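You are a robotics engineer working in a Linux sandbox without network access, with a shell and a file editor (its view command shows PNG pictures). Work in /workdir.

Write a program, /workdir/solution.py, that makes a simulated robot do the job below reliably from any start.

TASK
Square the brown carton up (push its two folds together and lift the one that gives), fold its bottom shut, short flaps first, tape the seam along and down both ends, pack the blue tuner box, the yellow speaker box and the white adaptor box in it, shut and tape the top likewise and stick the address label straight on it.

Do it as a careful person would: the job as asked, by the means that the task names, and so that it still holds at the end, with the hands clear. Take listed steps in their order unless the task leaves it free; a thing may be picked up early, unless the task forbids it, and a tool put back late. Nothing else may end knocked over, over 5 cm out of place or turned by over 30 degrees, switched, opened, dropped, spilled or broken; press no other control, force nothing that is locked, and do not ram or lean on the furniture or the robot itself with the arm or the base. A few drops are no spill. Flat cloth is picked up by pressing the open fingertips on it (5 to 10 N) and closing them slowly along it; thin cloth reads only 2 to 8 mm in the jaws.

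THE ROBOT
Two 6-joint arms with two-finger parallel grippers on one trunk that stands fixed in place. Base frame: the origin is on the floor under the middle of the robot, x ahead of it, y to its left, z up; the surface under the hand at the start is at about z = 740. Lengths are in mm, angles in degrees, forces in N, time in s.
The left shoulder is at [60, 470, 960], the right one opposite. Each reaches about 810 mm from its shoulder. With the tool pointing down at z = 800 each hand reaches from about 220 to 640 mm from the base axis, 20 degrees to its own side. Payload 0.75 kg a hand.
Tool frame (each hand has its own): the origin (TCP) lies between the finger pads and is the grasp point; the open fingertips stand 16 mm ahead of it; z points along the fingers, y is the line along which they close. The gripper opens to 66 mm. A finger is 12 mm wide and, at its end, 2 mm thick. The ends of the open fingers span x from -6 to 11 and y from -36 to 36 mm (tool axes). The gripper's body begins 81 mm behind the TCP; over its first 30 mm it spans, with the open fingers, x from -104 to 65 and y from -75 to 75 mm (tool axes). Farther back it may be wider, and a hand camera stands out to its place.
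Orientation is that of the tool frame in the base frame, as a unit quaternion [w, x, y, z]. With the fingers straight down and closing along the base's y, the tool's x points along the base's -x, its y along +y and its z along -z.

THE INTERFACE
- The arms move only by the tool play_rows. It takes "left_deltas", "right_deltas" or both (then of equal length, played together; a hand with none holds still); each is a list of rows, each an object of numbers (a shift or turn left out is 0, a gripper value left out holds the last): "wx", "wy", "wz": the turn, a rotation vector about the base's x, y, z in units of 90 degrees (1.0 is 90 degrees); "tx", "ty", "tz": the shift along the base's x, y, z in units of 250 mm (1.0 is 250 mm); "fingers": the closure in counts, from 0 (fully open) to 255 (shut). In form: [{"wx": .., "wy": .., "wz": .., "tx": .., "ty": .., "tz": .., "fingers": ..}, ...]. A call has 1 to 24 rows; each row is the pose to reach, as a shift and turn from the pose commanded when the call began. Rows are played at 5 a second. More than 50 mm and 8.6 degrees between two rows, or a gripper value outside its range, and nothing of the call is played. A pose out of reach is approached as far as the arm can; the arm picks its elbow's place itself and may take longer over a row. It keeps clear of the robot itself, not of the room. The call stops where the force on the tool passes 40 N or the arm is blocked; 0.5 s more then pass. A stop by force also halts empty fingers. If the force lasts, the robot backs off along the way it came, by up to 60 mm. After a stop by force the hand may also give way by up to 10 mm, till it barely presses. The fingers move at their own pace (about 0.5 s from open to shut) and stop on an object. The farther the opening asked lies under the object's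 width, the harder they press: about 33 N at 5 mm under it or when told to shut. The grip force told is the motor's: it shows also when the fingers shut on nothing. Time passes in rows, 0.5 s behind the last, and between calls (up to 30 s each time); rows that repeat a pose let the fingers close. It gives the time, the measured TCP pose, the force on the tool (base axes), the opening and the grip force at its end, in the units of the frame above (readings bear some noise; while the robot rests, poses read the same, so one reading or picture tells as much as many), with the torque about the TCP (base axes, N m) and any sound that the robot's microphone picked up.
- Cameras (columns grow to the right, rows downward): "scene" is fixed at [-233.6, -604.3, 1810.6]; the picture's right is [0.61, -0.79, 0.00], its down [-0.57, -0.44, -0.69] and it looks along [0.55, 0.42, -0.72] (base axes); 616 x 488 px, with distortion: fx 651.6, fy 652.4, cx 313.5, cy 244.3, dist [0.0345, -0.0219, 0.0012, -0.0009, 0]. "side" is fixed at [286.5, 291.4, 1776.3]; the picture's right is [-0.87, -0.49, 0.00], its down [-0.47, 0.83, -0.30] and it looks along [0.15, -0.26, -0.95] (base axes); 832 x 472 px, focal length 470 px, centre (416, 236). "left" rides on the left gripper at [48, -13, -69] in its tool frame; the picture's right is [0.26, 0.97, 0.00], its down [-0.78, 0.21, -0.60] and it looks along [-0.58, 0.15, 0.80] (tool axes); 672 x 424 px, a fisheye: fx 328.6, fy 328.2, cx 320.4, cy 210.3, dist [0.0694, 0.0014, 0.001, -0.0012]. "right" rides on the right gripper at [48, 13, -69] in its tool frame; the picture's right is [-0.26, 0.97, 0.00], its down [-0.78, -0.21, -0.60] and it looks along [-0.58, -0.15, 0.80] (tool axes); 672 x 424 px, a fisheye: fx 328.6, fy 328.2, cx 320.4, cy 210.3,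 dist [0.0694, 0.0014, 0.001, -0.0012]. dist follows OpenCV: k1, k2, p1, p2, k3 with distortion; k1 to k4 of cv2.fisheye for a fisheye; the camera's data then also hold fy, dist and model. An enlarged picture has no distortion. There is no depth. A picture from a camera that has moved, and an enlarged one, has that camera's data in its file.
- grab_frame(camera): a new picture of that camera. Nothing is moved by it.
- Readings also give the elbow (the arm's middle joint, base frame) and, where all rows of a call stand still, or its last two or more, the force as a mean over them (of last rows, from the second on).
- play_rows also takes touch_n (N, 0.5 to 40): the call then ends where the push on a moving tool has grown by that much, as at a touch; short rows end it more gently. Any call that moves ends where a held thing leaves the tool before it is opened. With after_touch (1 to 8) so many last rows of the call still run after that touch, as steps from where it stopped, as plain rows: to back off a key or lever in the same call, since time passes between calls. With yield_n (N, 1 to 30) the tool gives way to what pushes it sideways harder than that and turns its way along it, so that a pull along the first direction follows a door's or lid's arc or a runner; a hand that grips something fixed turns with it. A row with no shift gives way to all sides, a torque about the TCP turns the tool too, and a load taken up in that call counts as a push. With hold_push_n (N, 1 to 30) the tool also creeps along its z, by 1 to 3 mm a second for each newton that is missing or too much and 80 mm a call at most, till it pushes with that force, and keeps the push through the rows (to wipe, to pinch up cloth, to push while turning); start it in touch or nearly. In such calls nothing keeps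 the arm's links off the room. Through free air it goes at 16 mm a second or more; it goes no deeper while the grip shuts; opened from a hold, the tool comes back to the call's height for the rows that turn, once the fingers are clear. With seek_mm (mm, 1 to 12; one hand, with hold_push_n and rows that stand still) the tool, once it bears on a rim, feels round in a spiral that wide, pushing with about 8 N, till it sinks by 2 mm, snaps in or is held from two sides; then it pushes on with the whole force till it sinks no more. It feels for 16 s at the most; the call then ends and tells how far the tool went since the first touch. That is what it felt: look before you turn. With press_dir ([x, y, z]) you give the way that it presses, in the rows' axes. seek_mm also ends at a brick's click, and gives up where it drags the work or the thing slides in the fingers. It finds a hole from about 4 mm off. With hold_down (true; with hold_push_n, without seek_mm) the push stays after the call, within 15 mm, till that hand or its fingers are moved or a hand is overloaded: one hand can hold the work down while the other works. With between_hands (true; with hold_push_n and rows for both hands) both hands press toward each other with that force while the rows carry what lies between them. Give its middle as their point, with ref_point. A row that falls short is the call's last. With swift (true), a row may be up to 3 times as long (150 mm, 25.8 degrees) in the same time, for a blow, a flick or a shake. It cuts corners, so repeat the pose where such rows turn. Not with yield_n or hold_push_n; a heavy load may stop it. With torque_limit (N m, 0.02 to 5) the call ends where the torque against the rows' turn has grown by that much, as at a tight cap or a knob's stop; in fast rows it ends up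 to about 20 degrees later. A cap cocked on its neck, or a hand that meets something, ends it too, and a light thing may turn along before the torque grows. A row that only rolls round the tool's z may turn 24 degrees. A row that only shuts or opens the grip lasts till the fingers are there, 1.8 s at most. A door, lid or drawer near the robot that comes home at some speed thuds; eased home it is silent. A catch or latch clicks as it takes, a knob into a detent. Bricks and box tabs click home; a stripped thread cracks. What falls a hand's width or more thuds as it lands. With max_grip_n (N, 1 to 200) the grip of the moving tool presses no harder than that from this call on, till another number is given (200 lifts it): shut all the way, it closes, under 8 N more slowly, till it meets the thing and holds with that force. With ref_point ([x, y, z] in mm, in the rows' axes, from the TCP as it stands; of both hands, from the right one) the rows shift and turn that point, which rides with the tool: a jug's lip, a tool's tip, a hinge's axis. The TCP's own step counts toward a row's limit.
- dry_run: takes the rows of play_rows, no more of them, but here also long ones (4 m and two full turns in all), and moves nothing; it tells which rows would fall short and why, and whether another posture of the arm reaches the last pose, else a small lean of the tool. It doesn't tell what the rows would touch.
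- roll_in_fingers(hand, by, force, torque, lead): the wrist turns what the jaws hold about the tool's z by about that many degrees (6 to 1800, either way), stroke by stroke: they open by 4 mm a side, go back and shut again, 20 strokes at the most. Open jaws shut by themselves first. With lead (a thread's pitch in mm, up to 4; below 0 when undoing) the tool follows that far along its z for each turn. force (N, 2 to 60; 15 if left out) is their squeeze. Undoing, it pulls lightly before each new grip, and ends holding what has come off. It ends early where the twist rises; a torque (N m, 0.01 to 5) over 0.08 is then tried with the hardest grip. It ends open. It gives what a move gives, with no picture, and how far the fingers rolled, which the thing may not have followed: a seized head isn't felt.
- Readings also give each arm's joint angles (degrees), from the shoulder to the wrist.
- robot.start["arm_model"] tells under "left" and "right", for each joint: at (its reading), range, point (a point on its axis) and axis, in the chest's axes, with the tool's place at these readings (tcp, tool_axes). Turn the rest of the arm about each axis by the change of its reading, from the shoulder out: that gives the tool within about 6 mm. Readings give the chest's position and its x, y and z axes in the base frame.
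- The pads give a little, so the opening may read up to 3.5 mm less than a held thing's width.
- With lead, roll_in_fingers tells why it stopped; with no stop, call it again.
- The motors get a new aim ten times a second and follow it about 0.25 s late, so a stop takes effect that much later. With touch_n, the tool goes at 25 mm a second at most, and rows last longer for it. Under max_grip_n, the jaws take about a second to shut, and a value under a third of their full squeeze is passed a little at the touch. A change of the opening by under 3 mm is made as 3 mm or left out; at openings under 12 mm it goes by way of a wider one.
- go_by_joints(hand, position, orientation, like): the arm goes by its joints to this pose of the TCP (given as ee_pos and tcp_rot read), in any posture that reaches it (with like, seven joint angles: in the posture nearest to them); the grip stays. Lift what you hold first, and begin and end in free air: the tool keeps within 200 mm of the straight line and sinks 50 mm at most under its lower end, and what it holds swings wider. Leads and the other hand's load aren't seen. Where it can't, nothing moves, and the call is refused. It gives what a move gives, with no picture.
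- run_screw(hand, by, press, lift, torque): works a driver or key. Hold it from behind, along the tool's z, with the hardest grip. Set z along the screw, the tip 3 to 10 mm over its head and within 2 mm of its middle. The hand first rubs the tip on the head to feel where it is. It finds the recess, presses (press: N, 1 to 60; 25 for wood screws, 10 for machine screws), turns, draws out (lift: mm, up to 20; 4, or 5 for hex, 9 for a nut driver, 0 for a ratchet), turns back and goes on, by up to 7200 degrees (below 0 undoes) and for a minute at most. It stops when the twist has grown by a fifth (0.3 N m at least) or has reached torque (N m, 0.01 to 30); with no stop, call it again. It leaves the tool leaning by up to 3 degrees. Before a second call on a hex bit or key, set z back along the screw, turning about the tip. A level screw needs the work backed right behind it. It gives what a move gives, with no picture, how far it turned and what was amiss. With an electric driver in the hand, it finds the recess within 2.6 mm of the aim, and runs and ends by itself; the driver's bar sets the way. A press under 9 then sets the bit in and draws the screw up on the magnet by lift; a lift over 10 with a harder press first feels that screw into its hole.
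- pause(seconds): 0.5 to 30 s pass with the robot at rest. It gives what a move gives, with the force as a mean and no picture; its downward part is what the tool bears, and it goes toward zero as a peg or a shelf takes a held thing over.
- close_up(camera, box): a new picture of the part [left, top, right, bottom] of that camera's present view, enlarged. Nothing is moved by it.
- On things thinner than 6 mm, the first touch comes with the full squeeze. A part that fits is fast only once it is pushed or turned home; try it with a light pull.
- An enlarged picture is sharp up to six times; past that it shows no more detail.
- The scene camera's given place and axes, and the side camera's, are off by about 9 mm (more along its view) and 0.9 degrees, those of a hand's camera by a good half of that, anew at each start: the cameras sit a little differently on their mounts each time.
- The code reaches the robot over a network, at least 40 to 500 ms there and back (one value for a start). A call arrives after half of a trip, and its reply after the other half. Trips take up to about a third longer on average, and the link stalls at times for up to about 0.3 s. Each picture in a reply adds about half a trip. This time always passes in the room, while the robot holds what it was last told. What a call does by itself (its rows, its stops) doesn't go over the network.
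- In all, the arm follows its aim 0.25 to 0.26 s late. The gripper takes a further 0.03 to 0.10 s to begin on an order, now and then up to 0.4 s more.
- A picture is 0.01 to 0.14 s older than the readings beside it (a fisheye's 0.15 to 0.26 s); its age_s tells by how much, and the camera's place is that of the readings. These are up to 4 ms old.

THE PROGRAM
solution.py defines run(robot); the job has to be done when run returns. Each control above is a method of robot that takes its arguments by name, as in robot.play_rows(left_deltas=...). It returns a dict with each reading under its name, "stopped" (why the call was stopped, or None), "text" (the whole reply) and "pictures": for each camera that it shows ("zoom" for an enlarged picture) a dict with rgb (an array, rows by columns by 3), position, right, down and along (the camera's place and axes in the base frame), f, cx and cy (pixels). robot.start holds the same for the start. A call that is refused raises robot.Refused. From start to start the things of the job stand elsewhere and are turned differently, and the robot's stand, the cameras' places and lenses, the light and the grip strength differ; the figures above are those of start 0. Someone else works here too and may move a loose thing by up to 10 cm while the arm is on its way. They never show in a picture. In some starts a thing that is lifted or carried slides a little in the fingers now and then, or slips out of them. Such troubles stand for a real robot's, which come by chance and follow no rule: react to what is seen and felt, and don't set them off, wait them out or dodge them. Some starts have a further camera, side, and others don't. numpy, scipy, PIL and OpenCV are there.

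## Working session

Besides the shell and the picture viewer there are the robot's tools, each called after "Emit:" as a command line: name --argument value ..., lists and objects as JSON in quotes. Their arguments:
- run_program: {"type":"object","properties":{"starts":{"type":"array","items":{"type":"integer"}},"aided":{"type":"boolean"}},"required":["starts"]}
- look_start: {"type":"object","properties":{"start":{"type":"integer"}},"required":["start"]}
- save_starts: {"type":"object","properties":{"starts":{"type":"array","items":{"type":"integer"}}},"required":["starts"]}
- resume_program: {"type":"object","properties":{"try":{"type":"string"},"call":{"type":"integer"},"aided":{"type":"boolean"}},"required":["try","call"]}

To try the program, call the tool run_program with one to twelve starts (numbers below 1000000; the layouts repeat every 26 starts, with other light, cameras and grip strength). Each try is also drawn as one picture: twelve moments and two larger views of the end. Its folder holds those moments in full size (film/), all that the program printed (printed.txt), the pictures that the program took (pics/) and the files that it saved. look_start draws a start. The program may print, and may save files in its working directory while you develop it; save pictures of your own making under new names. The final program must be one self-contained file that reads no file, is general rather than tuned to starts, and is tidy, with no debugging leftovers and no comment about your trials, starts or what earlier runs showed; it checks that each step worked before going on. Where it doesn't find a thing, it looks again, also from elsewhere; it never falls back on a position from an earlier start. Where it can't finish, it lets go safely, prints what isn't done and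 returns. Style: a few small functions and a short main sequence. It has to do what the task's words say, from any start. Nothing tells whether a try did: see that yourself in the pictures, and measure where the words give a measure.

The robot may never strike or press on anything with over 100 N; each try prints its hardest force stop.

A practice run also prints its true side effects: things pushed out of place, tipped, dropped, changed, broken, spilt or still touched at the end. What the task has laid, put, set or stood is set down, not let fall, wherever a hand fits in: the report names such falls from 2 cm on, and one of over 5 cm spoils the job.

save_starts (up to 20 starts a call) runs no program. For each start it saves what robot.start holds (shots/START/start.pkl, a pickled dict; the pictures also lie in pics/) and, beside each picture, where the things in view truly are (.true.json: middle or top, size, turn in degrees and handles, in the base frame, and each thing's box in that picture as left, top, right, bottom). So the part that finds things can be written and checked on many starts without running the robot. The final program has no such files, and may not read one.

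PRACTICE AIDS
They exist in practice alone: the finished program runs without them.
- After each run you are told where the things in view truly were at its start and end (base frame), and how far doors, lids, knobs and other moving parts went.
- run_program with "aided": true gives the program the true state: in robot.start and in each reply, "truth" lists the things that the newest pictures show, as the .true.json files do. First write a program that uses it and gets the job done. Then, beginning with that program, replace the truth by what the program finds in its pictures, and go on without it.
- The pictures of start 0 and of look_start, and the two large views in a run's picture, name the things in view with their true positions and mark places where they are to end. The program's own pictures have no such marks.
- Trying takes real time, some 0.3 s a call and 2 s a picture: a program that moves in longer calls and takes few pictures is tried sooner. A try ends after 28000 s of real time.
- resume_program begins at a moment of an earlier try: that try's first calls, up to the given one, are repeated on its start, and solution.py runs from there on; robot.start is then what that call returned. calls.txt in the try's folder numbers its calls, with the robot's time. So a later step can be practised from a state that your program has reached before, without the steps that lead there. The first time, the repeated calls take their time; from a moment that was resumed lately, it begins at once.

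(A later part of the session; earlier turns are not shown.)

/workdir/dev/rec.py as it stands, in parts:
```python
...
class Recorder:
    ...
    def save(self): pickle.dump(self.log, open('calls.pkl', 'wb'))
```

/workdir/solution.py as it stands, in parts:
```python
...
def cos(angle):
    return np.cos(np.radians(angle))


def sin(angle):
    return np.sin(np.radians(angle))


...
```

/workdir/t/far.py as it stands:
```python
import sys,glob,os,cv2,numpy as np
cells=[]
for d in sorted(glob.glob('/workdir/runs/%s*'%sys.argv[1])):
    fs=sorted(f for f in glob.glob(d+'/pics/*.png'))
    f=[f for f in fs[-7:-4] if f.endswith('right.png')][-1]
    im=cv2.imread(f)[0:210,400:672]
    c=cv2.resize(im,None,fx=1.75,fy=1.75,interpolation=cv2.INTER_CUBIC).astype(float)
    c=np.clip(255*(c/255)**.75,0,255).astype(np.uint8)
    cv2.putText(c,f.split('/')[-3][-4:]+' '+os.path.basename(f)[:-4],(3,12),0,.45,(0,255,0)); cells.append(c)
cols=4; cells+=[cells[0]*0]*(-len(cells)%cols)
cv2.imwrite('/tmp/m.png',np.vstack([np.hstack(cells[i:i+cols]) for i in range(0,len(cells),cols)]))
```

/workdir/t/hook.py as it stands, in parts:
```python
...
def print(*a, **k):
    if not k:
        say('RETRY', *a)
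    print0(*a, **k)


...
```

Emit:
run_program --starts '[2002,2003,2004,2005,2006,2007,2008,2009,2010,2011,2012,2013]'

```text
start 2002: the program ran to its end; ended at 1462 s after 558 calls; force stops 0; side effects: none; picture: runs/089_start2002/film.png
truly, at the start (base frame, mm): brown carton middle [432.0, -24.0, 742.0], turned -88.0 degrees; blue tuner box middle [438.0, 407.0, 768.0], turned 5.0 degrees; brown carton inside top [387.0, -26.0, 829.0], turned -88.0 degrees; yellow speaker box middle [440.0, 312.0, 766.0], turned 1.0 degrees; white adaptor box middle [442.0, 212.0, 772.0], turned -2.0 degrees; address label middle [522.0, -402.0, 823.0], turned -89.0 degrees; order board middle [440.0, 302.0, 744.0], turned 1.0 degrees; brown carton left bottom flap middle [341.0, 8.0, 749.0], turned to 0.1 degrees (shut 90.0, open 0.0); brown carton front bottom flap middle [338.0, -27.0, 742.0], turned to -0.0 degrees (shut 90.0, open 0.0); brown carton back bottom flap middle [343.0, -197.0, 752.0], turned to 0.1 degrees (shut 90.0, open 0.0); brown carton left wall middle [431.0, 11.0, 749.0], turned to 2.0 degrees (shut 90.0, open 0.0); brown carton right bottom flap middle [348.0, -232.0, 745.0], turned to -0.1 degrees (shut 90.0, open 0.0); brown carton back wall middle [437.0, -194.0, 752.0], turned to 178.0 degrees (shut 90.0, open 0.0); brown carton left top flap middle [521.0, 14.0, 749.0], turned to 0.1 degrees (shut 90.0, open 0.0); brown carton right wall middle [438.0, -230.0, 745.0], turned to 2.0 degrees (shut 90.0, open 0.0); brown carton front top flap middle [526.0, -21.0, 742.0], turned to -0.0 degrees (shut 90.0, open 0.0)
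truly, at the end (base frame, mm): brown carton middle [450.0, 44.0, 792.0], turned -33.0 degrees; blue tuner box middle [361.0, -2.0, 767.0], turned 58.0 degrees; brown carton inside top [402.0, -29.0, 748.0], turned -33.0 degrees; yellow speaker box middle [351.0, 2.0, 805.0], turned 56.0 degrees; white adaptor box middle [413.0, -35.0, 767.0], turned 59.0 degrees; address label middle [378.0, -63.0, 845.0], turned 58.0 degrees; brown carton left top flap middle [339.0, 13.0, 839.0], turned to 89.9 degrees (shut 90.0, open 0.0); brown carton front top flap middle [426.0, 8.0, 843.0], turned to 90.2 degrees (shut 90.0, open 0.0); brown carton back top flap middle [383.0, -69.0, 843.0], turned to 90.2 degrees (shut 90.0, open 0.0); brown carton left wall middle [302.0, 36.0, 792.0], turned to 88.1 degrees (shut 90.0, open 0.0); brown carton back wall middle [360.0, -105.0, 792.0], turned to 91.9 degrees (shut 90.0, open 0.0); brown carton right top flap middle [470.0, -75.0, 839.0], turned to 90.5 degrees (shut 90.0, open 0.0); brown carton left bottom flap middle [339.0, 13.0, 745.0], turned to 89.7 degrees (shut 90.0, open 0.0)
truly, parts that move: brown carton left bottom flap turns from 90 (shut) to 0 (open) degrees: 0.1 at the start, -0.7 to 165.6 on the way, 89.7 at the end; brown carton front bottom flap turns from 90 (shut) to 0 (open) degrees: -0 at the start, -2.5 to 90.4 on the way, 90 at the end; brown carton back bottom flap turns from 90 (shut) to 0 (open) degrees: 0.1 at the start, -10.3 to 90.4 on the way, 90 at the end; brown carton left wall turns from 90 (shut) to 0 (open) degrees: 2 at the start, 2 to 135 on the way, 88.1 at the end; brown carton right bottom flap turns from 90 (shut) to 0 (open) degrees: -0.1 at the start, -0.1 to 165.5 on the way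, 89.8 at the end; brown carton back wall turns from 90 (shut) to 0 (open) degrees: 178 at the start, 45 to 178 on the way, 91.9 at the end; brown carton left top flap turns from 90 (shut) to 0 (open) degrees: 0.1 at the start, -1.2 to 100.7 on the way, 89.9 at the end; brown carton right wall turns from 90 (shut) to 0 (open) degrees: 2 at the start, 2 to 135 on the way, 88.1 at the end
pack_box again: stopped in row 9 (left hand): the held thing left the tool; the commanded pose is now the measured one
pack_box again: stopped in row 6 (left hand): the held thing left the tool; the commanded pose is now the measured one
The carton is packed, taped and labelled.

start 2003: the program ran to its end; ended at 1274 s after 531 calls; force stops 0; side effects: none; picture: runs/089_start2003/film.png
truly, at the start (base frame, mm): brown carton middle [467.0, 125.0, 742.0], turned -90.0 degrees; blue tuner box middle [572.0, 380.0, 768.0], turned -87.0 degrees; brown carton inside top [422.0, 125.0, 829.0], turned -90.0 degrees; yellow speaker box middle [477.0, 380.0, 766.0], turned -90.0 degrees; white adaptor box middle [377.0, 380.0, 772.0], turned -93.0 degrees; address label middle [537.0, -265.0, 823.0], turned -90.0 degrees; brown carton back bottom flap middle [373.0, -45.0, 752.0], turned to 0.1 degrees (shut 90.0, open 0.0); brown carton back wall middle [467.0, -45.0, 752.0], turned to 178.0 degrees (shut 90.0, open 0.0); order board middle [467.0, 380.0, 744.0], turned -90.0 degrees; brown carton front bottom flap middle [373.0, 125.0, 742.0], turned to -0.0 degrees (shut 90.0, open 0.0); brown carton left bottom flap middle [377.0, 160.0, 749.0], turned to 0.1 degrees (shut 90.0, open 0.0); brown carton back top flap middle [561.0, -45.0, 752.0],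 turned to 0.1 degrees (shut 90.0, open 0.0); brown carton left wall middle [467.0, 160.0, 749.0], turned to 2.0 degrees (shut 90.0, open 0.0); brown carton front top flap middle [561.0, 125.0, 742.0], turned to -0.0 degrees (shut 90.0, open 0.0); label feeder middle [563.0, -265.0, 785.0], turned -90.0 degrees; brown carton left top flap middle [557.0, 160.0, 749.0], turned to 0.1 degrees (shut 90.0, open 0.0)
truly, at the end (base frame, mm): brown carton middle [453.0, 38.0, 792.0], turned -34.0 degrees; blue tuner box middle [362.0, -6.0, 767.0], turned 56.0 degrees; yellow speaker box middle [354.0, 2.0, 805.0], turned 53.0 degrees; white adaptor box middle [415.0, -39.0, 767.0], turned -122.0 degrees; address label middle [379.0, -68.0, 845.0], turned 56.0 degrees; brown carton left top flap middle [343.0, 10.0, 839.0], turned to 89.9 degrees (shut 90.0, open 0.0); brown carton front top flap middle [429.0, 3.0, 843.0], turned to 90.2 degrees (shut 90.0, open 0.0); brown carton back top flap middle [385.0, -73.0, 843.0], turned to 90.2 degrees (shut 90.0, open 0.0); brown carton left wall middle [306.0, 33.0, 792.0], turned to 87.8 degrees (shut 90.0, open 0.0); brown carton back wall middle [361.0, -109.0, 792.0], turned to 92.2 degrees (shut 90.0, open 0.0); brown carton right top flap middle [472.0, -81.0, 836.0], turned to 93.6 degrees (shut 90.0, open 0.0); brown carton left bottom flap middle [343.0, 10.0, 745.0], turned to 89.7 degrees (shut 90.0, open 0.0)
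truly, parts that move: brown carton back bottom flap turns from 90 (shut) to 0 (open) degrees: 0.1 at the start, -10.2 to 90.4 on the way, 90 at the end; brown carton back wall turns from 90 (shut) to 0 (open) degrees: 178 at the start, 45 to 178 on the way, 92.2 at the end; brown carton front bottom flap turns from 90 (shut) to 0 (open) degrees: -0 at the start, -2.6 to 90.4 on the way, 90 at the end; brown carton left bottom flap turns from 90 (shut) to 0 (open) degrees: 0.1 at the start, 0 to 166.2 on the way, 89.7 at the end; brown carton back top flap turns from 90 (shut) to 0 (open) degrees: 0.1 at the start, -2.5 to 90.4 on the way, 90.2 at the end; brown carton left wall turns from 90 (shut) to 0 (open) degrees: 2 at the start, 2 to 135 on the way, 87.8 at the end; brown carton front top flap turns from 90 (shut) to 0 (open) degrees: -0 at the start, -0.9 to 90.3 on the way, 90.2 at the end; brown carton left top flap turns from 90 (shut) to 0 (open) degrees: 0.1 at the start, -1.1 to 100.7 on the way, 89.9 at the end
The carton is packed, taped and labelled.

start 2004: the program ran to its end; ended at 1406 s after 531 calls; force stops 0; side effects: none; picture: runs/089_start2004/film.png
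truly, at the start (base frame, mm): brown carton middle [410.0, 59.0, 743.0], turned -84.0 degrees; blue tuner box middle [584.0, 369.0, 768.0], turned -91.0 degrees; brown carton inside top [366.0, 56.0, 830.0], turned -84.0 degrees; yellow speaker box middle [489.0, 377.0, 766.0], turned -94.0 degrees; white adaptor box middle [390.0, 385.0, 772.0], turned -98.0 degrees; address label middle [589.0, -297.0, 823.0], turned -106.0 degrees; brown carton back bottom flap middle [333.0, -119.0, 756.0], turned to 0.0 degrees (shut 90.0, open 0.0); brown carton back wall middle [427.0, -110.0, 755.0], turned to 178.0 degrees (shut 90.0, open 0.0); brown carton right bottom flap middle [340.0, -153.0, 749.0], turned to -0.0 degrees (shut 90.0, open 0.0); brown carton front bottom flap middle [317.0, 50.0, 744.0], turned to -0.0 degrees (shut 90.0, open 0.0); brown carton right wall middle [430.0, -145.0, 749.0], turned to 2.0 degrees (shut 90.0, open 0.0); brown carton left bottom flap middle [317.0, 86.0, 750.0], turned to 0.0 degrees (shut 90.0, open 0.0); brown carton left wall middle [407.0, 94.0, 750.0], turned to 2.0 degrees (shut 90.0, open 0.0); brown carton back top flap middle [520.0, -101.0, 755.0], turned to 0.0 degrees (shut 90.0, open 0.0); brown carton front top flap middle [503.0, 68.0, 743.0], turned to 0.2 degrees (shut 90.0, open 0.0); brown carton left top flap middle [496.0, 103.0, 749.0], turned to 0.1 degrees (shut 90.0, open 0.0)
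truly, at the end (base frame, mm): brown carton middle [452.0, 57.0, 792.0], turned -33.0 degrees; blue tuner box middle [360.0, 13.0, 767.0], turned -121.0 degrees; brown carton inside top [405.0, -15.0, 748.0], turned -33.0 degrees; yellow speaker box middle [349.0, 19.0, 805.0], turned -125.0 degrees; white adaptor box middle [412.0, -25.0, 767.0], turned -121.0 degrees; address label middle [382.0, -47.0, 845.0], turned 57.0 degrees; brown carton left top flap middle [342.0, 27.0, 839.0], turned to 89.9 degrees (shut 90.0, open 0.0); brown carton front top flap middle [428.0, 21.0, 843.0], turned to 90.2 degrees (shut 90.0, open 0.0); brown carton back top flap middle [386.0, -55.0, 843.0], turned to 90.2 degrees (shut 90.0, open 0.0); brown carton left wall middle [305.0, 50.0, 792.0], turned to 87.8 degrees (shut 90.0, open 0.0); brown carton back wall middle [362.0, -91.0, 792.0], turned to 92.2 degrees (shut 90.0, open 0.0); brown carton right top flap middle [472.0, -62.0, 837.0], turned to 92.7 degrees (shut 90.0, open 0.0); brown carton left bottom flap middle [342.0, 27.0, 745.0], turned to 89.7 degrees (shut 90.0, open 0.0)
truly, parts that move: brown carton back bottom flap turns from 90 (shut) to 0 (open) degrees: 0 at the start, -9.8 to 90.4 on the way, 90 at the end; brown carton back wall turns from 90 (shut) to 0 (open) degrees: 178 at the start, 45 to 178 on the way, 92.2 at the end; brown carton right bottom flap turns from 90 (shut) to 0 (open) degrees: -0 at the start, -0 to 170.4 on the way, 92.4 at the end; brown carton front bottom flap turns from 90 (shut) to 0 (open) degrees: -0 at the start, -2.6 to 90.4 on the way, 90 at the end; brown carton right wall turns from 90 (shut) to 0 (open) degrees: 2 at the start, 2 to 135 on the way, 87.8 at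 the end; brown carton left bottom flap turns from 90 (shut) to 0 (open) degrees: 0 at the start, 0 to 165.5 on the way, 89.7 at the end; brown carton left wall turns from 90 (shut) to 0 (open) degrees: 2 at the start, 2 to 135 on the way, 87.8 at the end; brown carton back top flap turns from 90 (shut) to 0 (open) degrees: 0 at the start, -2 to 90.3 on the way, 90.2 at the end
pack_box again: the yellow speaker box has been moved
The carton is packed, taped and labelled.

start 2005: the program ran to its end; ended at 1231 s after 524 calls; force stops 0; side effects: none; picture: runs/089_start2005/film.png
truly, at the start (base frame, mm): brown carton middle [452.0, 1.0, 743.0], turned -78.0 degrees; blue tuner box middle [570.0, 303.0, 768.0], turned -82.0 degrees; brown carton inside top [409.0, -7.0, 830.0], turned -78.0 degrees; yellow speaker box middle [475.0, 296.0, 766.0], turned -86.0 degrees; white adaptor box middle [375.0, 289.0, 772.0], turned -89.0 degrees; address label middle [546.0, -349.0, 823.0], turned -93.0 degrees; brown carton front bottom flap middle [360.0, -18.0, 743.0], turned to -0.1 degrees (shut 90.0, open 0.0); brown carton left bottom flap middle [357.0, 17.0, 750.0], turned to 0.1 degrees (shut 90.0, open 0.0); brown carton back bottom flap middle [395.0, -184.0, 754.0], turned to -0.0 degrees (shut 90.0, open 0.0); brown carton left wall middle [445.0, 36.0, 749.0], turned to 2.0 degrees (shut 90.0, open 0.0); brown carton right bottom flap middle [406.0, -218.0, 748.0], turned to 0.4 degrees (shut 90.0, open 0.0); brown carton back wall middle [487.0, -165.0, 754.0], turned to 178.0 degrees (shut 90.0, open 0.0); brown carton right wall middle [494.0, -200.0, 747.0], turned to 2.0 degrees (shut 90.0, open 0.0); brown carton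 left top flap middle [533.0, 54.0, 749.0], turned to 0.1 degrees (shut 90.0, open 0.0); brown carton front top flap middle [544.0, 20.0, 743.0], turned to 0.2 degrees (shut 90.0, open 0.0); order board middle [465.0, 296.0, 744.0], turned -86.0 degrees
truly, at the end (base frame, mm): brown carton middle [442.0, 49.0, 792.0], turned -33.0 degrees; blue tuner box middle [349.0, 4.0, 767.0], turned 59.0 degrees; brown carton inside top [396.0, -24.0, 748.0], turned -33.0 degrees; yellow speaker box middle [341.0, 9.0, 805.0], turned 59.0 degrees; white adaptor box middle [406.0, -31.0, 767.0], turned 60.0 degrees; address label middle [370.0, -61.0, 845.0], turned 58.0 degrees; brown carton left top flap middle [333.0, 18.0, 839.0], turned to 89.9 degrees (shut 90.0, open 0.0); brown carton front top flap middle [419.0, 12.0, 843.0], turned to 90.2 degrees (shut 90.0, open 0.0); brown carton back top flap middle [377.0, -65.0, 843.0], turned to 90.2 degrees (shut 90.0, open 0.0); brown carton left wall middle [295.0, 39.0, 792.0], turned to 87.8 degrees (shut 90.0, open 0.0); brown carton back wall middle [354.0, -101.0, 792.0], turned to 92.2 degrees (shut 90.0, open 0.0); brown carton right top flap middle [464.0, -70.0, 839.0], turned to 89.9 degrees (shut 90.0, open 0.0); brown carton left bottom flap middle [333.0, 18.0, 745.0], turned to 89.7 degrees (shut 90.0, open 0.0); brown carton front bottom flap middle [419.0, 12.0, 742.0], turned to 90.0 degrees (shut 90.0, open 0.0)
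truly, parts that move: brown carton front bottom flap turns from 90 (shut) to 0 (open) degrees: -0.1 at the start, -2.5 to 90.3 on the way, 90 at the end; brown carton left bottom flap turns from 90 (shut) to 0 (open) degrees: 0.1 at the start, 0.1 to 165 on the way, 89.7 at the end; brown carton back bottom flap turns from 90 (shut) to 0 (open) degrees: -0 at the start, -10.9 to 90.4 on the way, 90 at the end; brown carton left wall turns from 90 (shut) to 0 (open) degrees: 2 at the start, 2 to 135 on the way, 87.8 at the end; brown carton right bottom flap turns from 90 (shut) to 0 (open) degrees: 0.4 at the start, -0.1 to 169.3 on the way, 89.7 at the end; brown carton back wall turns from 90 (shut) to 0 (open) degrees: 178 at the start, 45 to 178 on the way, 92.2 at the end; brown carton right wall turns from 90 (shut) to 0 (open) degrees: 2 at the start, 2 to 135 on the way, 87.8 at the end; brown carton left top flap turns from 90 (shut) to 0 (open) degrees: 0.1 at the start, -1.2 to 97.4 on the way, 89.9 at the end
The carton is packed, taped and labelled.

start 2006: the program ran to its end; ended at 1237 s after 522 calls; force stops 0; side effects: none; picture: runs/089_start2006/film.png
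truly, at the start (base frame, mm): brown carton middle [458.0, -10.0, 743.0], turned -92.0 degrees; blue tuner box middle [468.0, 311.0, 768.0], turned 90.0 degrees; brown carton inside top [413.0, -7.0, 829.0], turned -92.0 degrees; yellow speaker box middle [563.0, 305.0, 766.0], turned 86.0 degrees; white adaptor box middle [663.0, 298.0, 772.0], turned 83.0 degrees; address label middle [537.0, -365.0, 823.0], turned -90.0 degrees; brown carton left bottom flap middle [369.0, 29.0, 749.0], turned to 0.1 degrees (shut 90.0, open 0.0); brown carton back bottom flap middle [357.0, -176.0, 753.0], turned to 0.0 degrees (shut 90.0, open 0.0); brown carton left wall middle [459.0, 25.0, 749.0], turned to 2.0 degrees (shut 90.0, open 0.0); brown carton front bottom flap middle [364.0, -6.0, 742.0], turned to -0.1 degrees (shut 90.0, open 0.0); brown carton right bottom flap middle [360.0, -211.0, 747.0], turned to -0.0 degrees (shut 90.0, open 0.0); order board middle [573.0, 304.0, 744.0], turned 86.0 degrees; brown carton back wall middle [451.0, -179.0, 753.0], turned to 178.0 degrees (shut 90.0, open 0.0); brown carton left top flap middle [549.0, 22.0, 749.0], turned to 0.1 degrees (shut 90.0, open 0.0); brown carton right wall middle [449.0, -215.0, 747.0], turned to 2.0 degrees (shut 90.0, open 0.0); brown carton front top flap middle [551.0, -13.0, 742.0], turned to -0.1 degrees (shut 90.0, open 0.0)
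truly, at the end (base frame, mm): brown carton middle [450.0, 39.0, 792.0], turned -34.0 degrees; blue tuner box middle [357.0, -4.0, 767.0], turned 55.0 degrees; yellow speaker box middle [349.0, 5.0, 805.0], turned 53.0 degrees; white adaptor box middle [415.0, -39.0, 769.0], turned -123.0 degrees; address label middle [371.0, -71.0, 845.0], turned 58.0 degrees; brown carton left top flap middle [339.0, 10.0, 839.0], turned to 89.9 degrees (shut 90.0, open 0.0); brown carton front top flap middle [426.0, 3.0, 843.0], turned to 90.2 degrees (shut 90.0, open 0.0); brown carton back top flap middle [382.0, -73.0, 843.0], turned to 90.2 degrees (shut 90.0, open 0.0); brown carton left wall middle [303.0, 33.0, 792.0], turned to 87.8 degrees (shut 90.0, open 0.0); brown carton back wall middle [358.0, -109.0, 792.0], turned to 92.2 degrees (shut 90.0, open 0.0); brown carton right top flap middle [469.0, -80.0, 839.0], turned to 89.9 degrees (shut 90.0, open 0.0); brown carton left bottom flap middle [339.0, 10.0, 745.0], turned to 89.7 degrees (shut 90.0, open 0.0)
truly, parts that move: brown carton left bottom flap turns from 90 (shut) to 0 (open) degrees: 0.1 at the start, -0.6 to 163.5 on the way, 89.7 at the end; brown carton back bottom flap turns from 90 (shut) to 0 (open) degrees: 0 at the start, -11.2 to 90.4 on the way, 90 at the end; brown carton left wall turns from 90 (shut) to 0 (open) degrees: 2 at the start, 2 to 135 on the way, 87.8 at the end; brown carton front bottom flap turns from 90 (shut) to 0 (open) degrees: -0.1 at the start, -2.7 to 90.3 on the way, 90 at the end; brown carton right bottom flap turns from 90 (shut) to 0 (open) degrees: -0 at the start, -0 to 165.1 on the way, 89.7 at the end; brown carton back wall turns from 90 (shut) to 0 (open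) degrees: 178 at the start, 45 to 178 on the way, 92.2 at the end; brown carton left top flap turns from 90 (shut) to 0 (open) degrees: 0.1 at the start, -1.2 to 97 on the way, 89.9 at the end; brown carton right wall turns from 90 (shut) to 0 (open) degrees: 2 at the start, 2 to 135 on the way, 87.8 at the end
The carton is packed, taped and labelled.

start 2007: the program ran to its end; ended at 1270 s after 546 calls; force stops 0; side effects: none; picture: runs/089_start2007/film.png
truly, at the start (base frame, mm): blue tuner box middle [480.0, 423.0, 768.0], turned 4.0 degrees; brown carton inside top [428.0, -32.0, 829.0], turned -101.0 degrees; yellow speaker box middle [482.0, 328.0, 766.0], turned 1.0 degrees; white adaptor box middle [483.0, 228.0, 772.0], turned -2.0 degrees; address label middle [597.0, -410.0, 823.0], turned -90.0 degrees; brown carton back bottom flap middle [346.0, -190.0, 753.0], turned to 0.0 degrees (shut 90.0, open 0.0); brown carton front bottom flap middle [380.0, -23.0, 742.0], turned to 0.1 degrees (shut 90.0, open 0.0); brown carton left bottom flap middle [390.0, 11.0, 749.0], turned to 0.1 degrees (shut 90.0, open 0.0); brown carton right bottom flap middle [343.0, -225.0, 746.0], turned to -0.0 degrees (shut 90.0, open 0.0); brown carton back wall middle [438.0, -208.0, 753.0], turned to 178.0 degrees (shut 90.0, open 0.0); brown carton left wall middle [478.0, -7.0, 749.0], turned to 2.0 degrees (shut 90.0, open 0.0); brown carton right wall middle [431.0, -243.0, 746.0], turned to 2.0 degrees (shut 90.0, open 0.0); brown carton back top flap middle [530.0, -226.0, 753.0], turned to -0.1 degrees (shut 90.0, open 0.0); brown carton front top flap middle [564.0, -60.0, 743.0], turned to -0.0 degrees (shut 90.0, open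 0.0); brown carton left top flap middle [567.0, -25.0, 749.0], turned to 0.1 degrees (shut 90.0, open 0.0); brown carton right top flap middle [520.0, -260.0, 747.0], turned to 0.4 degrees (shut 90.0, open 0.0)
truly, at the end (base frame, mm): brown carton middle [446.0, 33.0, 792.0], turned -34.0 degrees; blue tuner box middle [353.0, -13.0, 767.0], turned 58.0 degrees; brown carton inside top [397.0, -39.0, 748.0], turned -34.0 degrees; yellow speaker box middle [345.0, -7.0, 805.0], turned 56.0 degrees; white adaptor box middle [406.0, -48.0, 767.0], turned 58.0 degrees; address label middle [368.0, -78.0, 845.0], turned 59.0 degrees; brown carton left top flap middle [336.0, 5.0, 839.0], turned to 89.9 degrees (shut 90.0, open 0.0); brown carton front top flap middle [422.0, -3.0, 843.0], turned to 90.2 degrees (shut 90.0, open 0.0); brown carton back top flap middle [378.0, -79.0, 843.0], turned to 90.2 degrees (shut 90.0, open 0.0); brown carton left wall middle [299.0, 27.0, 792.0], turned to 87.8 degrees (shut 90.0, open 0.0); brown carton back wall middle [354.0, -114.0, 792.0], turned to 92.2 degrees (shut 90.0, open 0.0); brown carton right top flap middle [464.0, -86.0, 837.0], turned to 93.1 degrees (shut 90.0, open 0.0); brown carton left bottom flap middle [336.0, 5.0, 745.0], turned to 89.7 degrees (shut 90.0, open 0.0); brown carton right wall middle [501.0, -109.0, 792.0], turned to 87.8 degrees (shut 90.0, open 0.0)
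truly, parts that move: brown carton back bottom flap turns from 90 (shut) to 0 (open) degrees: 0 at the start, -10 to 90.3 on the way, 90 at the end; brown carton front bottom flap turns from 90 (shut) to 0 (open) degrees: 0.1 at the start, -2.5 to 90.4 on the way, 90 at the end; brown carton left bottom flap turns from 90 (shut) to 0 (open) degrees: 0.1 at the start, -0.3 to 166.4 on the way, 89.7 at the end; brown carton right bottom flap turns from 90 (shut) to 0 (open) degrees: -0 at the start, -0 to 163.1 on the way, 89.7 at the end; brown carton back wall turns from 90 (shut) to 0 (open) degrees: 178 at the start, 45 to 178 on the way, 92.2 at the end; brown carton left wall turns from 90 (shut) to 0 (open) degrees: 2 at the start, 2 to 135 on the way, 87.8 at the end; brown carton right wall turns from 90 (shut) to 0 (open) degrees: 2 at the start, 2 to 135 on the way, 87.8 at the end; brown carton back top flap turns from 90 (shut) to 0 (open) degrees: -0.1 at the start, -2.9 to 90.4 on the way, 90.2 at the end
pack_box again: stopped in row 9 (left hand): the held thing left the tool; the commanded pose is now the measured one
The carton is packed, taped and labelled.

start 2008: the program ran to its end; ended at 1300 s after 524 calls; force stops 0; side effects: none; picture: runs/089_start2008/film.png
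truly, at the start (base frame, mm): brown carton middle [454.0, 100.0, 743.0], turned -85.0 degrees; blue tuner box middle [653.0, 377.0, 768.0], turned -87.0 degrees; brown carton inside top [410.0, 97.0, 829.0], turned -85.0 degrees; yellow speaker box middle [558.0, 377.0, 766.0], turned -90.0 degrees; white adaptor box middle [458.0, 378.0, 772.0], turned -93.0 degrees; address label middle [528.0, -251.0, 823.0], turned -89.0 degrees; order board middle [548.0, 377.0, 744.0], turned -90.0 degrees; brown carton back bottom flap middle [377.0, -78.0, 754.0], turned to 0.0 degrees (shut 90.0, open 0.0); brown carton front bottom flap middle [361.0, 92.0, 743.0], turned to -0.0 degrees (shut 90.0, open 0.0); brown carton left bottom flap middle [361.0, 127.0, 749.0], turned to 0.1 degrees (shut 90.0, open 0.0); brown carton back wall middle [470.0, -69.0, 753.0], turned to 178.0 degrees (shut 90.0, open 0.0); brown carton left wall middle [451.0, 135.0, 749.0], turned to 2.0 degrees (shut 90.0, open 0.0); brown carton left top flap middle [540.0, 144.0, 749.0], turned to 0.1 degrees (shut 90.0, open 0.0); brown carton back top flap middle [564.0, -60.0, 753.0], turned to 0.0 degrees (shut 90.0, open 0.0); brown carton front top flap middle [548.0, 109.0, 742.0], turned to 0.1 degrees (shut 90.0, open 0.0); yellow cloth middle [670.0, 634.0, 760.0], its own corners [[577.0, 703.0, 741.0], [612.0, 602.0, 741.0], [733.0, 539.0, 741.0], [663.0, 720.0, 758.0]], 22% lying open
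truly, at the end (base frame, mm): brown carton middle [450.0, 44.0, 792.0], turned -34.0 degrees; blue tuner box middle [361.0, 0.0, 767.0], turned 57.0 degrees; yellow speaker box middle [350.0, 8.0, 805.0], turned -126.0 degrees; white adaptor box middle [413.0, -35.0, 769.0], turned -124.0 degrees; address label middle [376.0, -63.0, 845.0], turned 56.0 degrees; brown carton left top flap middle [340.0, 15.0, 839.0], turned to 89.9 degrees (shut 90.0, open 0.0); brown carton front top flap middle [426.0, 8.0, 843.0], turned to 90.2 degrees (shut 90.0, open 0.0); brown carton back top flap middle [383.0, -68.0, 843.0], turned to 90.2 degrees (shut 90.0, open 0.0); brown carton left wall middle [303.0, 38.0, 792.0], turned to 87.8 degrees (shut 90.0, open 0.0); brown carton back wall middle [359.0, -104.0, 792.0], turned to 92.2 degrees (shut 90.0, open 0.0); brown carton right top flap middle [469.0, -75.0, 839.0], turned to 89.9 degrees (shut 90.0, open 0.0); brown carton left bottom flap middle [340.0, 15.0, 745.0], turned to 89.7 degrees (shut 90.0, open 0.0)
truly, parts that move: brown carton back bottom flap turns from 90 (shut) to 0 (open) degrees: 0 at the start, -10.9 to 90.4 on the way, 90 at the end; brown carton front bottom flap turns from 90 (shut) to 0 (open) degrees: -0 at the start, -2.5 to 90.4 on the way, 90 at the end; brown carton left bottom flap turns from 90 (shut) to 0 (open) degrees: 0.1 at the start, 0.1 to 166 on the way, 89.7 at the end; brown carton back wall turns from 90 (shut) to 0 (open) degrees: 178 at the start, 45 to 178 on the way, 92.2 at the end; brown carton left wall turns from 90 (shut) to 0 (open) degrees: 2 at the start, 2 to 135 on the way, 87.8 at the end; brown carton left top flap turns from 90 (shut) to 0 (open) degrees: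 0.1 at the start, -1.2 to 100.5 on the way, 89.9 at the end; brown carton back top flap turns from 90 (shut) to 0 (open) degrees: 0 at the start, -1.8 to 90.3 on the way, 90.2 at the end; brown carton front top flap turns from 90 (shut) to 0 (open) degrees: 0.1 at the start, -1.3 to 90.3 on the way, 90.2 at the end
The carton is packed, taped and labelled.

start 2009: the program ran to its end; ended at 1276 s after 524 calls; force stops 0; side effects: none; picture: runs/089_start2009/film.png
truly, at the start (base frame, mm): brown carton middle [391.0, 70.0, 742.0], turned -90.0 degrees; blue tuner box middle [547.0, 319.0, 768.0], turned -86.0 degrees; brown carton inside top [346.0, 70.0, 829.0], turned -90.0 degrees; yellow speaker box middle [452.0, 318.0, 766.0], turned -89.0 degrees; white adaptor box middle [352.0, 317.0, 772.0], turned -92.0 degrees; address label middle [514.0, -353.0, 823.0], turned -95.0 degrees; brown carton back wall middle [392.0, -100.0, 752.0], turned to 178.0 degrees (shut 90.0, open 0.0); brown carton back bottom flap middle [298.0, -100.0, 752.0], turned to 0.1 degrees (shut 90.0, open 0.0); brown carton front bottom flap middle [297.0, 70.0, 742.0], turned to -0.0 degrees (shut 90.0, open 0.0); brown carton left wall middle [390.0, 105.0, 749.0], turned to 2.0 degrees (shut 90.0, open 0.0); brown carton back top flap middle [485.0, -99.0, 752.0], turned to 0.1 degrees (shut 90.0, open 0.0); brown carton left bottom flap middle [300.0, 105.0, 749.0], turned to 0.1 degrees (shut 90.0, open 0.0); brown carton front top flap middle [484.0, 71.0, 742.0], turned to -0.0 degrees (shut 90.0, open 0.0); brown carton left top flap middle [480.0, 106.0, 749.0], turned to 0.1 degrees (shut 90.0, open 0.0); order board middle [442.0,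 318.0, 744.0], turned -89.0 degrees; label feeder middle [539.0, -356.0, 785.0], turned -95.0 degrees
truly, at the end (base frame, mm): brown carton middle [448.0, 43.0, 792.0], turned -33.0 degrees; blue tuner box middle [358.0, 2.0, 767.0], turned 56.0 degrees; brown carton inside top [401.0, -29.0, 748.0], turned -33.0 degrees; yellow speaker box middle [348.0, 8.0, 805.0], turned 53.0 degrees; white adaptor box middle [412.0, -33.0, 767.0], turned -121.0 degrees; address label middle [375.0, -67.0, 845.0], turned 57.0 degrees; brown carton left top flap middle [338.0, 14.0, 839.0], turned to 89.9 degrees (shut 90.0, open 0.0); brown carton front top flap middle [425.0, 7.0, 843.0], turned to 90.2 degrees (shut 90.0, open 0.0); brown carton back top flap middle [382.0, -69.0, 843.0], turned to 90.2 degrees (shut 90.0, open 0.0); brown carton left wall middle [301.0, 36.0, 792.0], turned to 87.8 degrees (shut 90.0, open 0.0); brown carton back wall middle [358.0, -105.0, 792.0], turned to 92.2 degrees (shut 90.0, open 0.0); brown carton right top flap middle [468.0, -75.0, 838.0], turned to 91.8 degrees (shut 90.0, open 0.0); brown carton left bottom flap middle [338.0, 14.0, 745.0], turned to 89.7 degrees (shut 90.0, open 0.0)
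truly, parts that move: brown carton back wall turns from 90 (shut) to 0 (open) degrees: 178 at the start, 45 to 178 on the way, 92.2 at the end; brown carton back bottom flap turns from 90 (shut) to 0 (open) degrees: 0.1 at the start, -10.4 to 90.3 on the way, 90 at the end; brown carton front bottom flap turns from 90 (shut) to 0 (open) degrees: -0 at the start, -2.6 to 90.4 on the way, 90 at the end; brown carton left wall turns from 90 (shut) to 0 (open) degrees: 2 at the start, 2 to 135 on the way, 87.8 at the end; brown carton back top flap turns from 90 (shut) to 0 (open) degrees: 0.1 at the start, -1.9 to 90.3 on the way, 90.2 at the end; brown carton left bottom flap turns from 90 (shut) to 0 (open) degrees: 0.1 at the start, 0.1 to 164.2 on the way, 89.7 at the end; brown carton front top flap turns from 90 (shut) to 0 (open) degrees: -0 at the start, -0.4 to 90.3 on the way, 90.2 at the end; brown carton left top flap turns from 90 (shut) to 0 (open) degrees: 0.1 at the start, -1.2 to 98.5 on the way, 89.9 at the end
The carton is packed, taped and labelled.

start 2010: the program ran to its end; ended at 1387 s after 545 calls; force stops 0; side effects: none; picture: runs/089_start2010/film.png
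truly, at the start (base frame, mm): brown carton middle [419.0, 97.0, 743.0], turned -96.0 degrees; blue tuner box middle [414.0, 551.0, 768.0], turned 14.0 degrees; brown carton inside top [375.0, 103.0, 830.0], turned -96.0 degrees; yellow speaker box middle [431.0, 458.0, 766.0], turned 11.0 degrees; white adaptor box middle [450.0, 359.0, 772.0], turned 7.0 degrees; address label middle [558.0, -256.0, 823.0], turned -98.0 degrees; brown carton back bottom flap middle [308.0, -62.0, 754.0], turned to 0.0 degrees (shut 90.0, open 0.0); brown carton back wall middle [402.0, -72.0, 754.0], turned to 178.0 degrees (shut 90.0, open 0.0); brown carton front bottom flap middle [325.0, 107.0, 743.0], turned to -0.1 degrees (shut 90.0, open 0.0); brown carton left bottom flap middle [333.0, 141.0, 749.0], turned to 0.1 degrees (shut 90.0, open 0.0); brown carton left wall middle [422.0, 132.0, 749.0], turned to 2.0 degrees (shut 90.0, open 0.0); brown carton back top flap middle [495.0, -81.0, 754.0], turned to 0.0 degrees (shut 90.0, open 0.0); brown carton front top flap middle [512.0, 88.0, 743.0], turned to 0.1 degrees (shut 90.0, open 0.0); brown carton left top flap middle [512.0, 123.0, 749.0], turned to 0.1 degrees (shut 90.0, open 0.0); order board middle [433.0, 448.0, 744.0], turned 10.0 degrees; label feeder middle [584.0, -260.0, 785.0], turned -98.0 degrees
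truly, at the end (base frame, mm): brown carton middle [451.0, 58.0, 792.0], turned -34.0 degrees; blue tuner box middle [359.0, 15.0, 767.0], turned 55.0 degrees; yellow speaker box middle [350.0, 22.0, 805.0], turned 52.0 degrees; white adaptor box middle [411.0, -19.0, 767.0], turned 58.0 degrees; address label middle [377.0, -46.0, 845.0], turned 56.0 degrees; brown carton left top flap middle [339.0, 30.0, 839.0], turned to 89.9 degrees (shut 90.0, open 0.0); brown carton front top flap middle [426.0, 23.0, 843.0], turned to 90.2 degrees (shut 90.0, open 0.0); brown carton back top flap middle [382.0, -52.0, 843.0], turned to 90.2 degrees (shut 90.0, open 0.0); brown carton left wall middle [303.0, 53.0, 792.0], turned to 88.2 degrees (shut 90.0, open 0.0); brown carton back wall middle [357.0, -88.0, 792.0], turned to 91.8 degrees (shut 90.0, open 0.0); brown carton right top flap middle [468.0, -60.0, 839.0], turned to 89.9 degrees (shut 90.0, open 0.0); brown carton left bottom flap middle [339.0, 30.0, 745.0], turned to 89.7 degrees (shut 90.0, open 0.0)
truly, parts that move: brown carton back bottom flap turns from 90 (shut) to 0 (open) degrees: 0 at the start, -8.8 to 90.4 on the way, 90 at the end; brown carton back wall turns from 90 (shut) to 0 (open) degrees: 178 at the start, 45 to 178 on the way, 91.8 at the end; brown carton front bottom flap turns from 90 (shut) to 0 (open) degrees: -0.1 at the start, -2.8 to 90.5 on the way, 90 at the end; brown carton left bottom flap turns from 90 (shut) to 0 (open) degrees: 0.1 at the start, 0.1 to 165.8 on the way, 89.7 at the end; brown carton left wall turns from 90 (shut) to 0 (open) degrees: 2 at the start, 2 to 135 on the way, 88.2 at the end; brown carton back top flap turns from 90 (shut) to 0 (open) degrees: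 0 at the start, -2 to 90.3 on the way, 90.2 at the end; brown carton front top flap turns from 90 (shut) to 0 (open) degrees: 0.1 at the start, -0.7 to 90.3 on the way, 90.2 at the end; brown carton left top flap turns from 90 (shut) to 0 (open) degrees: 0.1 at the start, -1.2 to 100.7 on the way, 89.9 at the end
pack_box again: stopped in row 6 (left hand): the held thing left the tool; the commanded pose is now the measured one
The carton is packed, taped and labelled.

start 2011: the program ran to its end; ended at 1353 s after 544 calls; force stops 0; side effects: none; picture: runs/089_start2011/film.png
truly, at the start (base frame, mm): blue tuner box middle [646.0, 381.0, 768.0], turned -87.0 degrees; brown carton inside top [444.0, 93.0, 830.0], turned -104.0 degrees; yellow speaker box middle [551.0, 382.0, 766.0], turned -90.0 degrees; white adaptor box middle [451.0, 383.0, 772.0], turned -94.0 degrees; address label middle [597.0, -250.0, 823.0], turned -97.0 degrees; brown carton back bottom flap middle [356.0, -61.0, 755.0], turned to 0.0 degrees (shut 90.0, open 0.0); brown carton right bottom flap middle [351.0, -96.0, 748.0], turned to -0.0 degrees (shut 90.0, open 0.0); brown carton back wall middle [447.0, -83.0, 755.0], turned to 178.0 degrees (shut 90.0, open 0.0); brown carton right wall middle [439.0, -118.0, 748.0], turned to 2.0 degrees (shut 90.0, open 0.0); brown carton front bottom flap middle [396.0, 104.0, 743.0], turned to -0.1 degrees (shut 90.0, open 0.0); brown carton left bottom flap middle [408.0, 137.0, 750.0], turned to 0.1 degrees (shut 90.0, open 0.0); brown carton left wall middle [495.0, 116.0, 750.0], turned to 2.0 degrees (shut 90.0, open 0.0); brown carton back top flap middle [538.0, -105.0, 755.0], turned to 0.0 degrees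 (shut 90.0, open 0.0); brown carton right top flap middle [526.0, -139.0, 748.0], turned to 0.3 degrees (shut 90.0, open 0.0); brown carton front top flap middle [578.0, 60.0, 743.0], turned to -0.0 degrees (shut 90.0, open 0.0); order board middle [541.0, 382.0, 744.0], turned -91.0 degrees
truly, at the end (base frame, mm): brown carton middle [438.0, 72.0, 792.0], turned -31.0 degrees; blue tuner box middle [335.0, 46.0, 767.0], turned 61.0 degrees; brown carton inside top [393.0, -3.0, 748.0], turned -31.0 degrees; yellow speaker box middle [326.0, 50.0, 805.0], turned -122.0 degrees; white adaptor box middle [394.0, -2.0, 767.0], turned -113.0 degrees; address label middle [369.0, -36.0, 845.0], turned 58.0 degrees; brown carton left top flap middle [329.0, 38.0, 839.0], turned to 89.9 degrees (shut 90.0, open 0.0); brown carton front top flap middle [415.0, 35.0, 843.0], turned to 90.2 degrees (shut 90.0, open 0.0); brown carton back top flap middle [376.0, -43.0, 843.0], turned to 90.2 degrees (shut 90.0, open 0.0); brown carton left wall middle [291.0, 59.0, 792.0], turned to 87.8 degrees (shut 90.0, open 0.0); brown carton back wall middle [353.0, -80.0, 792.0], turned to 92.2 degrees (shut 90.0, open 0.0); brown carton right top flap middle [462.0, -46.0, 835.0], turned to 95.9 degrees (shut 90.0, open 0.0); brown carton left bottom flap middle [329.0, 38.0, 745.0], turned to 89.7 degrees (shut 90.0, open 0.0); brown carton right wall middle [500.0, -67.0, 792.0], turned to 87.8 degrees (shut 90.0, open 0.0); brown carton front bottom flap middle [415.0, 35.0, 742.0], turned to 90.0 degrees (shut 90.0, open 0.0)
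truly, parts that move: brown carton back bottom flap turns from 90 (shut) to 0 (open) degrees: 0 at the start, -10.5 to 90.4 on the way, 90 at the end; brown carton right bottom flap turns from 90 (shut) to 0 (open) degrees: -0 at the start, -0 to 167.3 on the way, 92.3 at the end; brown carton back wall turns from 90 (shut) to 0 (open) degrees: 178 at the start, 45 to 178 on the way, 92.2 at the end; brown carton right wall turns from 90 (shut) to 0 (open) degrees: 2 at the start, 2 to 135 on the way, 87.8 at the end; brown carton front bottom flap turns from 90 (shut) to 0 (open) degrees: -0.1 at the start, -2.7 to 90.4 on the way, 90 at the end; brown carton left bottom flap turns from 90 (shut) to 0 (open) degrees: 0.1 at the start, -0.1 to 169 on the way, 89.7 at the end; brown carton left wall turns from 90 (shut) to 0 (open) degrees: 2 at the start, 2 to 135 on the way, 87.8 at the end; brown carton back top flap turns from 90 (shut) to 0 (open) degrees: 0 at the start, -2.1 to 90.4 on the way, 90.2 at the end
pack_box again: stopped in row 8 (left hand): the held thing left the tool; the commanded pose is now the measured one
The carton is packed, taped and labelled.

start 2012: the program ran to its end; ended at 1282 s after 543 calls; force stops 0; side effects: none; picture: runs/089_start2012/film.png
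truly, at the start (base frame, mm): blue tuner box middle [576.0, 454.0, 768.0], turned -94.0 degrees; brown carton inside top [436.0, 159.0, 829.0], turned -90.0 degrees; yellow speaker box middle [482.0, 466.0, 766.0], turned -97.0 degrees; white adaptor box middle [383.0, 479.0, 772.0], turned -100.0 degrees; address label middle [538.0, -205.0, 823.0], turned -96.0 degrees; brown carton back bottom flap middle [386.0, -12.0, 753.0], turned to 0.0 degrees (shut 90.0, open 0.0); brown carton back wall middle [480.0, -12.0, 753.0], turned to 178.0 degrees (shut 90.0, open 0.0); brown carton front bottom flap middle [386.0, 158.0, 743.0], turned to -0.0 degrees (shut 90.0, open 0.0); brown carton left bottom flap middle [390.0, 193.0, 749.0], turned to 0.1 degrees (shut 90.0, open 0.0); brown carton back top flap middle [574.0, -12.0, 753.0], turned to 0.0 degrees (shut 90.0, open 0.0); brown carton left wall middle [480.0, 193.0, 749.0], turned to 2.0 degrees (shut 90.0, open 0.0); order board middle [472.0, 467.0, 744.0], turned -97.0 degrees; brown carton front top flap middle [574.0, 158.0, 742.0], turned to 0.0 degrees (shut 90.0, open 0.0); label feeder middle [564.0, -208.0, 785.0], turned -96.0 degrees; packing board middle [463.0, -252.0, 744.0], turned -96.0 degrees; brown carton left top flap middle [570.0, 193.0, 749.0], turned to 0.1 degrees (shut 90.0, open 0.0)
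truly, at the end (base frame, mm): brown carton middle [455.0, 103.0, 792.0], turned -34.0 degrees; blue tuner box middle [362.0, 65.0, 767.0], turned 54.0 degrees; yellow speaker box middle [353.0, 68.0, 805.0], turned -125.0 degrees; white adaptor box middle [415.0, 24.0, 767.0], turned -123.0 degrees; address label middle [383.0, -1.0, 845.0], turned 57.0 degrees; brown carton left top flap middle [345.0, 75.0, 839.0], turned to 89.9 degrees (shut 90.0, open 0.0); brown carton front top flap middle [431.0, 67.0, 843.0], turned to 90.2 degrees (shut 90.0, open 0.0); brown carton back top flap middle [387.0, -8.0, 843.0], turned to 90.2 degrees (shut 90.0, open 0.0); brown carton left wall middle [308.0, 98.0, 792.0], turned to 87.8 degrees (shut 90.0, open 0.0); brown carton back wall middle [363.0, -44.0, 792.0], turned to 92.2 degrees (shut 90.0, open 0.0); brown carton right top flap middle [473.0, -16.0, 838.0], turned to 91.8 degrees (shut 90.0, open 0.0); brown carton left bottom flap middle [345.0, 75.0, 745.0], turned to 89.7 degrees (shut 90.0, open 0.0); red tape gun middle [452.0, -323.0, 777.0], turned -6.0 degrees; brown carton front bottom flap middle [431.0, 67.0, 742.0], turned to 90.0 degrees (shut 90.0, open 0.0); brown carton right wall middle [510.0, -39.0, 792.0], turned to 87.8 degrees (shut 90.0, open 0.0)
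truly, parts that move: brown carton back bottom flap turns from 90 (shut) to 0 (open) degrees: 0 at the start, -8.9 to 90.4 on the way, 90 at the end; brown carton back wall turns from 90 (shut) to 0 (open) degrees: 178 at the start, 45 to 178 on the way, 92.2 at the end; brown carton front bottom flap turns from 90 (shut) to 0 (open) degrees: -0 at the start, -2.6 to 90.4 on the way, 90 at the end; brown carton left bottom flap turns from 90 (shut) to 0 (open) degrees: 0.1 at the start, -0.2 to 165.7 on the way, 89.7 at the end; brown carton back top flap turns from 90 (shut) to 0 (open) degrees: 0 at the start, -2 to 90.3 on the way, 90.2 at the end; brown carton left wall turns from 90 (shut) to 0 (open) degrees: 2 at the start, 2 to 135 on the way, 87.8 at the end; brown carton front top flap turns from 90 (shut) to 0 (open) degrees: 0 at the start, -0.4 to 90.3 on the way, 90.2 at the end; brown carton left top flap turns from 90 (shut) to 0 (open) degrees: 0.1 at the start, -1 to 97.2 on the way, 89.9 at the end
pack_box again: the blue tuner box has been moved
The carton is packed, taped and labelled.

start 2013: the program ran to its end; ended at 1252 s after 524 calls; force stops 0; side effects: none; picture: runs/089_start2013/film.png
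truly, at the start (base frame, mm): brown carton middle [468.0, 123.0, 742.0], turned -86.0 degrees; blue tuner box middle [486.0, 403.0, 768.0], turned 94.0 degrees; brown carton inside top [424.0, 120.0, 829.0], turned -86.0 degrees; yellow speaker box middle [581.0, 404.0, 766.0], turned 91.0 degrees; white adaptor box middle [681.0, 405.0, 772.0], turned 88.0 degrees; address label middle [587.0, -265.0, 823.0], turned -90.0 degrees; brown carton back bottom flap middle [386.0, -53.0, 752.0], turned to 0.1 degrees (shut 90.0, open 0.0); brown carton left bottom flap middle [376.0, 152.0, 749.0], turned to 0.1 degrees (shut 90.0, open 0.0); order board middle [591.0, 404.0, 744.0], turned 91.0 degrees; brown carton left wall middle [466.0, 158.0, 749.0], turned to 2.0 degrees (shut 90.0, open 0.0); brown carton front bottom flap middle [375.0, 116.0, 742.0], turned to -0.0 degrees (shut 90.0, open 0.0); brown carton back wall middle [480.0, -47.0, 752.0], turned to 178.0 degrees (shut 90.0, open 0.0); brown carton left top flap middle [555.0, 164.0, 749.0], turned to 0.1 degrees (shut 90.0, open 0.0); brown carton back top flap middle [573.0, -40.0, 752.0], turned to 0.1 degrees (shut 90.0, open 0.0); brown carton front top flap middle [562.0, 129.0, 742.0], turned to -0.0 degrees (shut 90.0, open 0.0)
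truly, at the end (base frame, mm): brown carton middle [443.0, 45.0, 792.0], turned -33.0 degrees; blue tuner box middle [350.0, 0.0, 767.0], turned -124.0 degrees; yellow speaker box middle [341.0, 6.0, 805.0], turned -127.0 degrees; white adaptor box middle [409.0, -39.0, 770.0], turned -124.0 degrees; address label middle [367.0, -63.0, 845.0], turned 56.0 degrees; brown carton left top flap middle [333.0, 14.0, 839.0], turned to 89.9 degrees (shut 90.0, open 0.0); brown carton front top flap middle [419.0, 8.0, 843.0], turned to 90.2 degrees (shut 90.0, open 0.0); brown carton back top flap middle [377.0, -68.0, 843.0], turned to 90.2 degrees (shut 90.0, open 0.0); brown carton left wall middle [296.0, 37.0, 792.0], turned to 87.8 degrees (shut 90.0, open 0.0); brown carton back wall middle [353.0, -104.0, 792.0], turned to 92.2 degrees (shut 90.0, open 0.0); brown carton right top flap middle [463.0, -74.0, 836.0], turned to 94.7 degrees (shut 90.0, open 0.0); brown carton left bottom flap middle [333.0, 14.0, 745.0], turned to 89.7 degrees (shut 90.0, open 0.0)
truly, parts that move: brown carton back bottom flap turns from 90 (shut) to 0 (open) degrees: 0.1 at the start, -10.6 to 90.4 on the way, 90 at the end; brown carton left bottom flap turns from 90 (shut) to 0 (open) degrees: 0.1 at the start, 0.1 to 164.9 on the way, 89.7 at the end; brown carton left wall turns from 90 (shut) to 0 (open) degrees: 2 at the start, 2 to 135 on the way, 87.8 at the end; brown carton front bottom flap turns from 90 (shut) to 0 (open) degrees: -0 at the start, -2.6 to 90.4 on the way, 90 at the end; brown carton back wall turns from 90 (shut) to 0 (open) degrees: 178 at the start, 45 to 178 on the way, 92.2 at the end; brown carton left top flap turns from 90 (shut) to 0 (open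) degrees: 0.1 at the start, -1.2 to 97.3 on the way, 89.9 at the end; brown carton back top flap turns from 90 (shut) to 0 (open) degrees: 0.1 at the start, -2.1 to 90.4 on the way, 90.2 at the end; brown carton front top flap turns from 90 (shut) to 0 (open) degrees: -0 at the start, -0.5 to 90.3 on the way, 90.2 at the end
The carton is packed, taped and labelled.
```

```bash
cd /workdir && md5sum solution.py final_1815.py && python3 t/crops.py 089 bottom >/dev/null && python3 -c "
from PIL import Image
i=Image.open('/tmp/m.png'); i.resize((1536,1536),Image.LANCZOS).save('/tmp/m1.png')" && python3 t/crops.py 089 top >/dev/null && cp /tmp/m.png /tmp/m2.png && python3 t/far.py 089 && cp /tmp/m.png /tmp/m3.png
python3 - <<'E'
import numpy as np
d={2002:((450,44),(360,-105),(378,-63),-33,58),2003:((453,38),(361,-109),(379,-68),-34,56),2004:((452,57),(362,-91),(382,-47),-33,57),
2005:((442,49),(354,-101),(370,-61),-33,58),2006:((450,39),(358,-109),(371,-71),-34,58),2007:((446,33),(354,-114),(368,-78),-34,59),
2008:((450,44),(359,-104),(376,-63),-34,56),2009:((448,43),(358,-105),(375,-67),-33,57),2010:((451,58),(357,-88),(377,-46),-34,56),
2011:((438,72),(353,-80),(369,-36),-31,58),2012:((455,103),(363,-44),(383,-1),-34,57),2013:((443,45),(353,-104),(367,-63),-33,56)}
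for k,(f,b,l,y,ly) in d.items():
    a=np.radians(y); n=np.array([np.sin(a),-np.cos(a)]); c=(np.array(f)+b)/2
    print(k,'from seam %.1f'%((l-c)@n),'skew',ly-90-y)
E
```

```text
07cdcb1d4943db1e3dadfbe7cc7296f9  solution.py
07cdcb1d4943db1e3dadfbe7cc7296f9  final_1815.py
2002 from seam 42.0 skew 1
2003 from seam 42.6 skew 0
2004 from seam 38.8 skew 0
2005 from seam 44.6 skew 1
2006 from seam 48.3 skew 2
2007 from seam 49.0 skew 3
2008 from seam 43.3 skew 0
2009 from seam 45.4 skew 0
2010 from seam 40.8 skew 0
2011 from seam 41.1 skew -1
2012 from seam 39.8 skew 1
2013 from seam 45.0 skew -1
```

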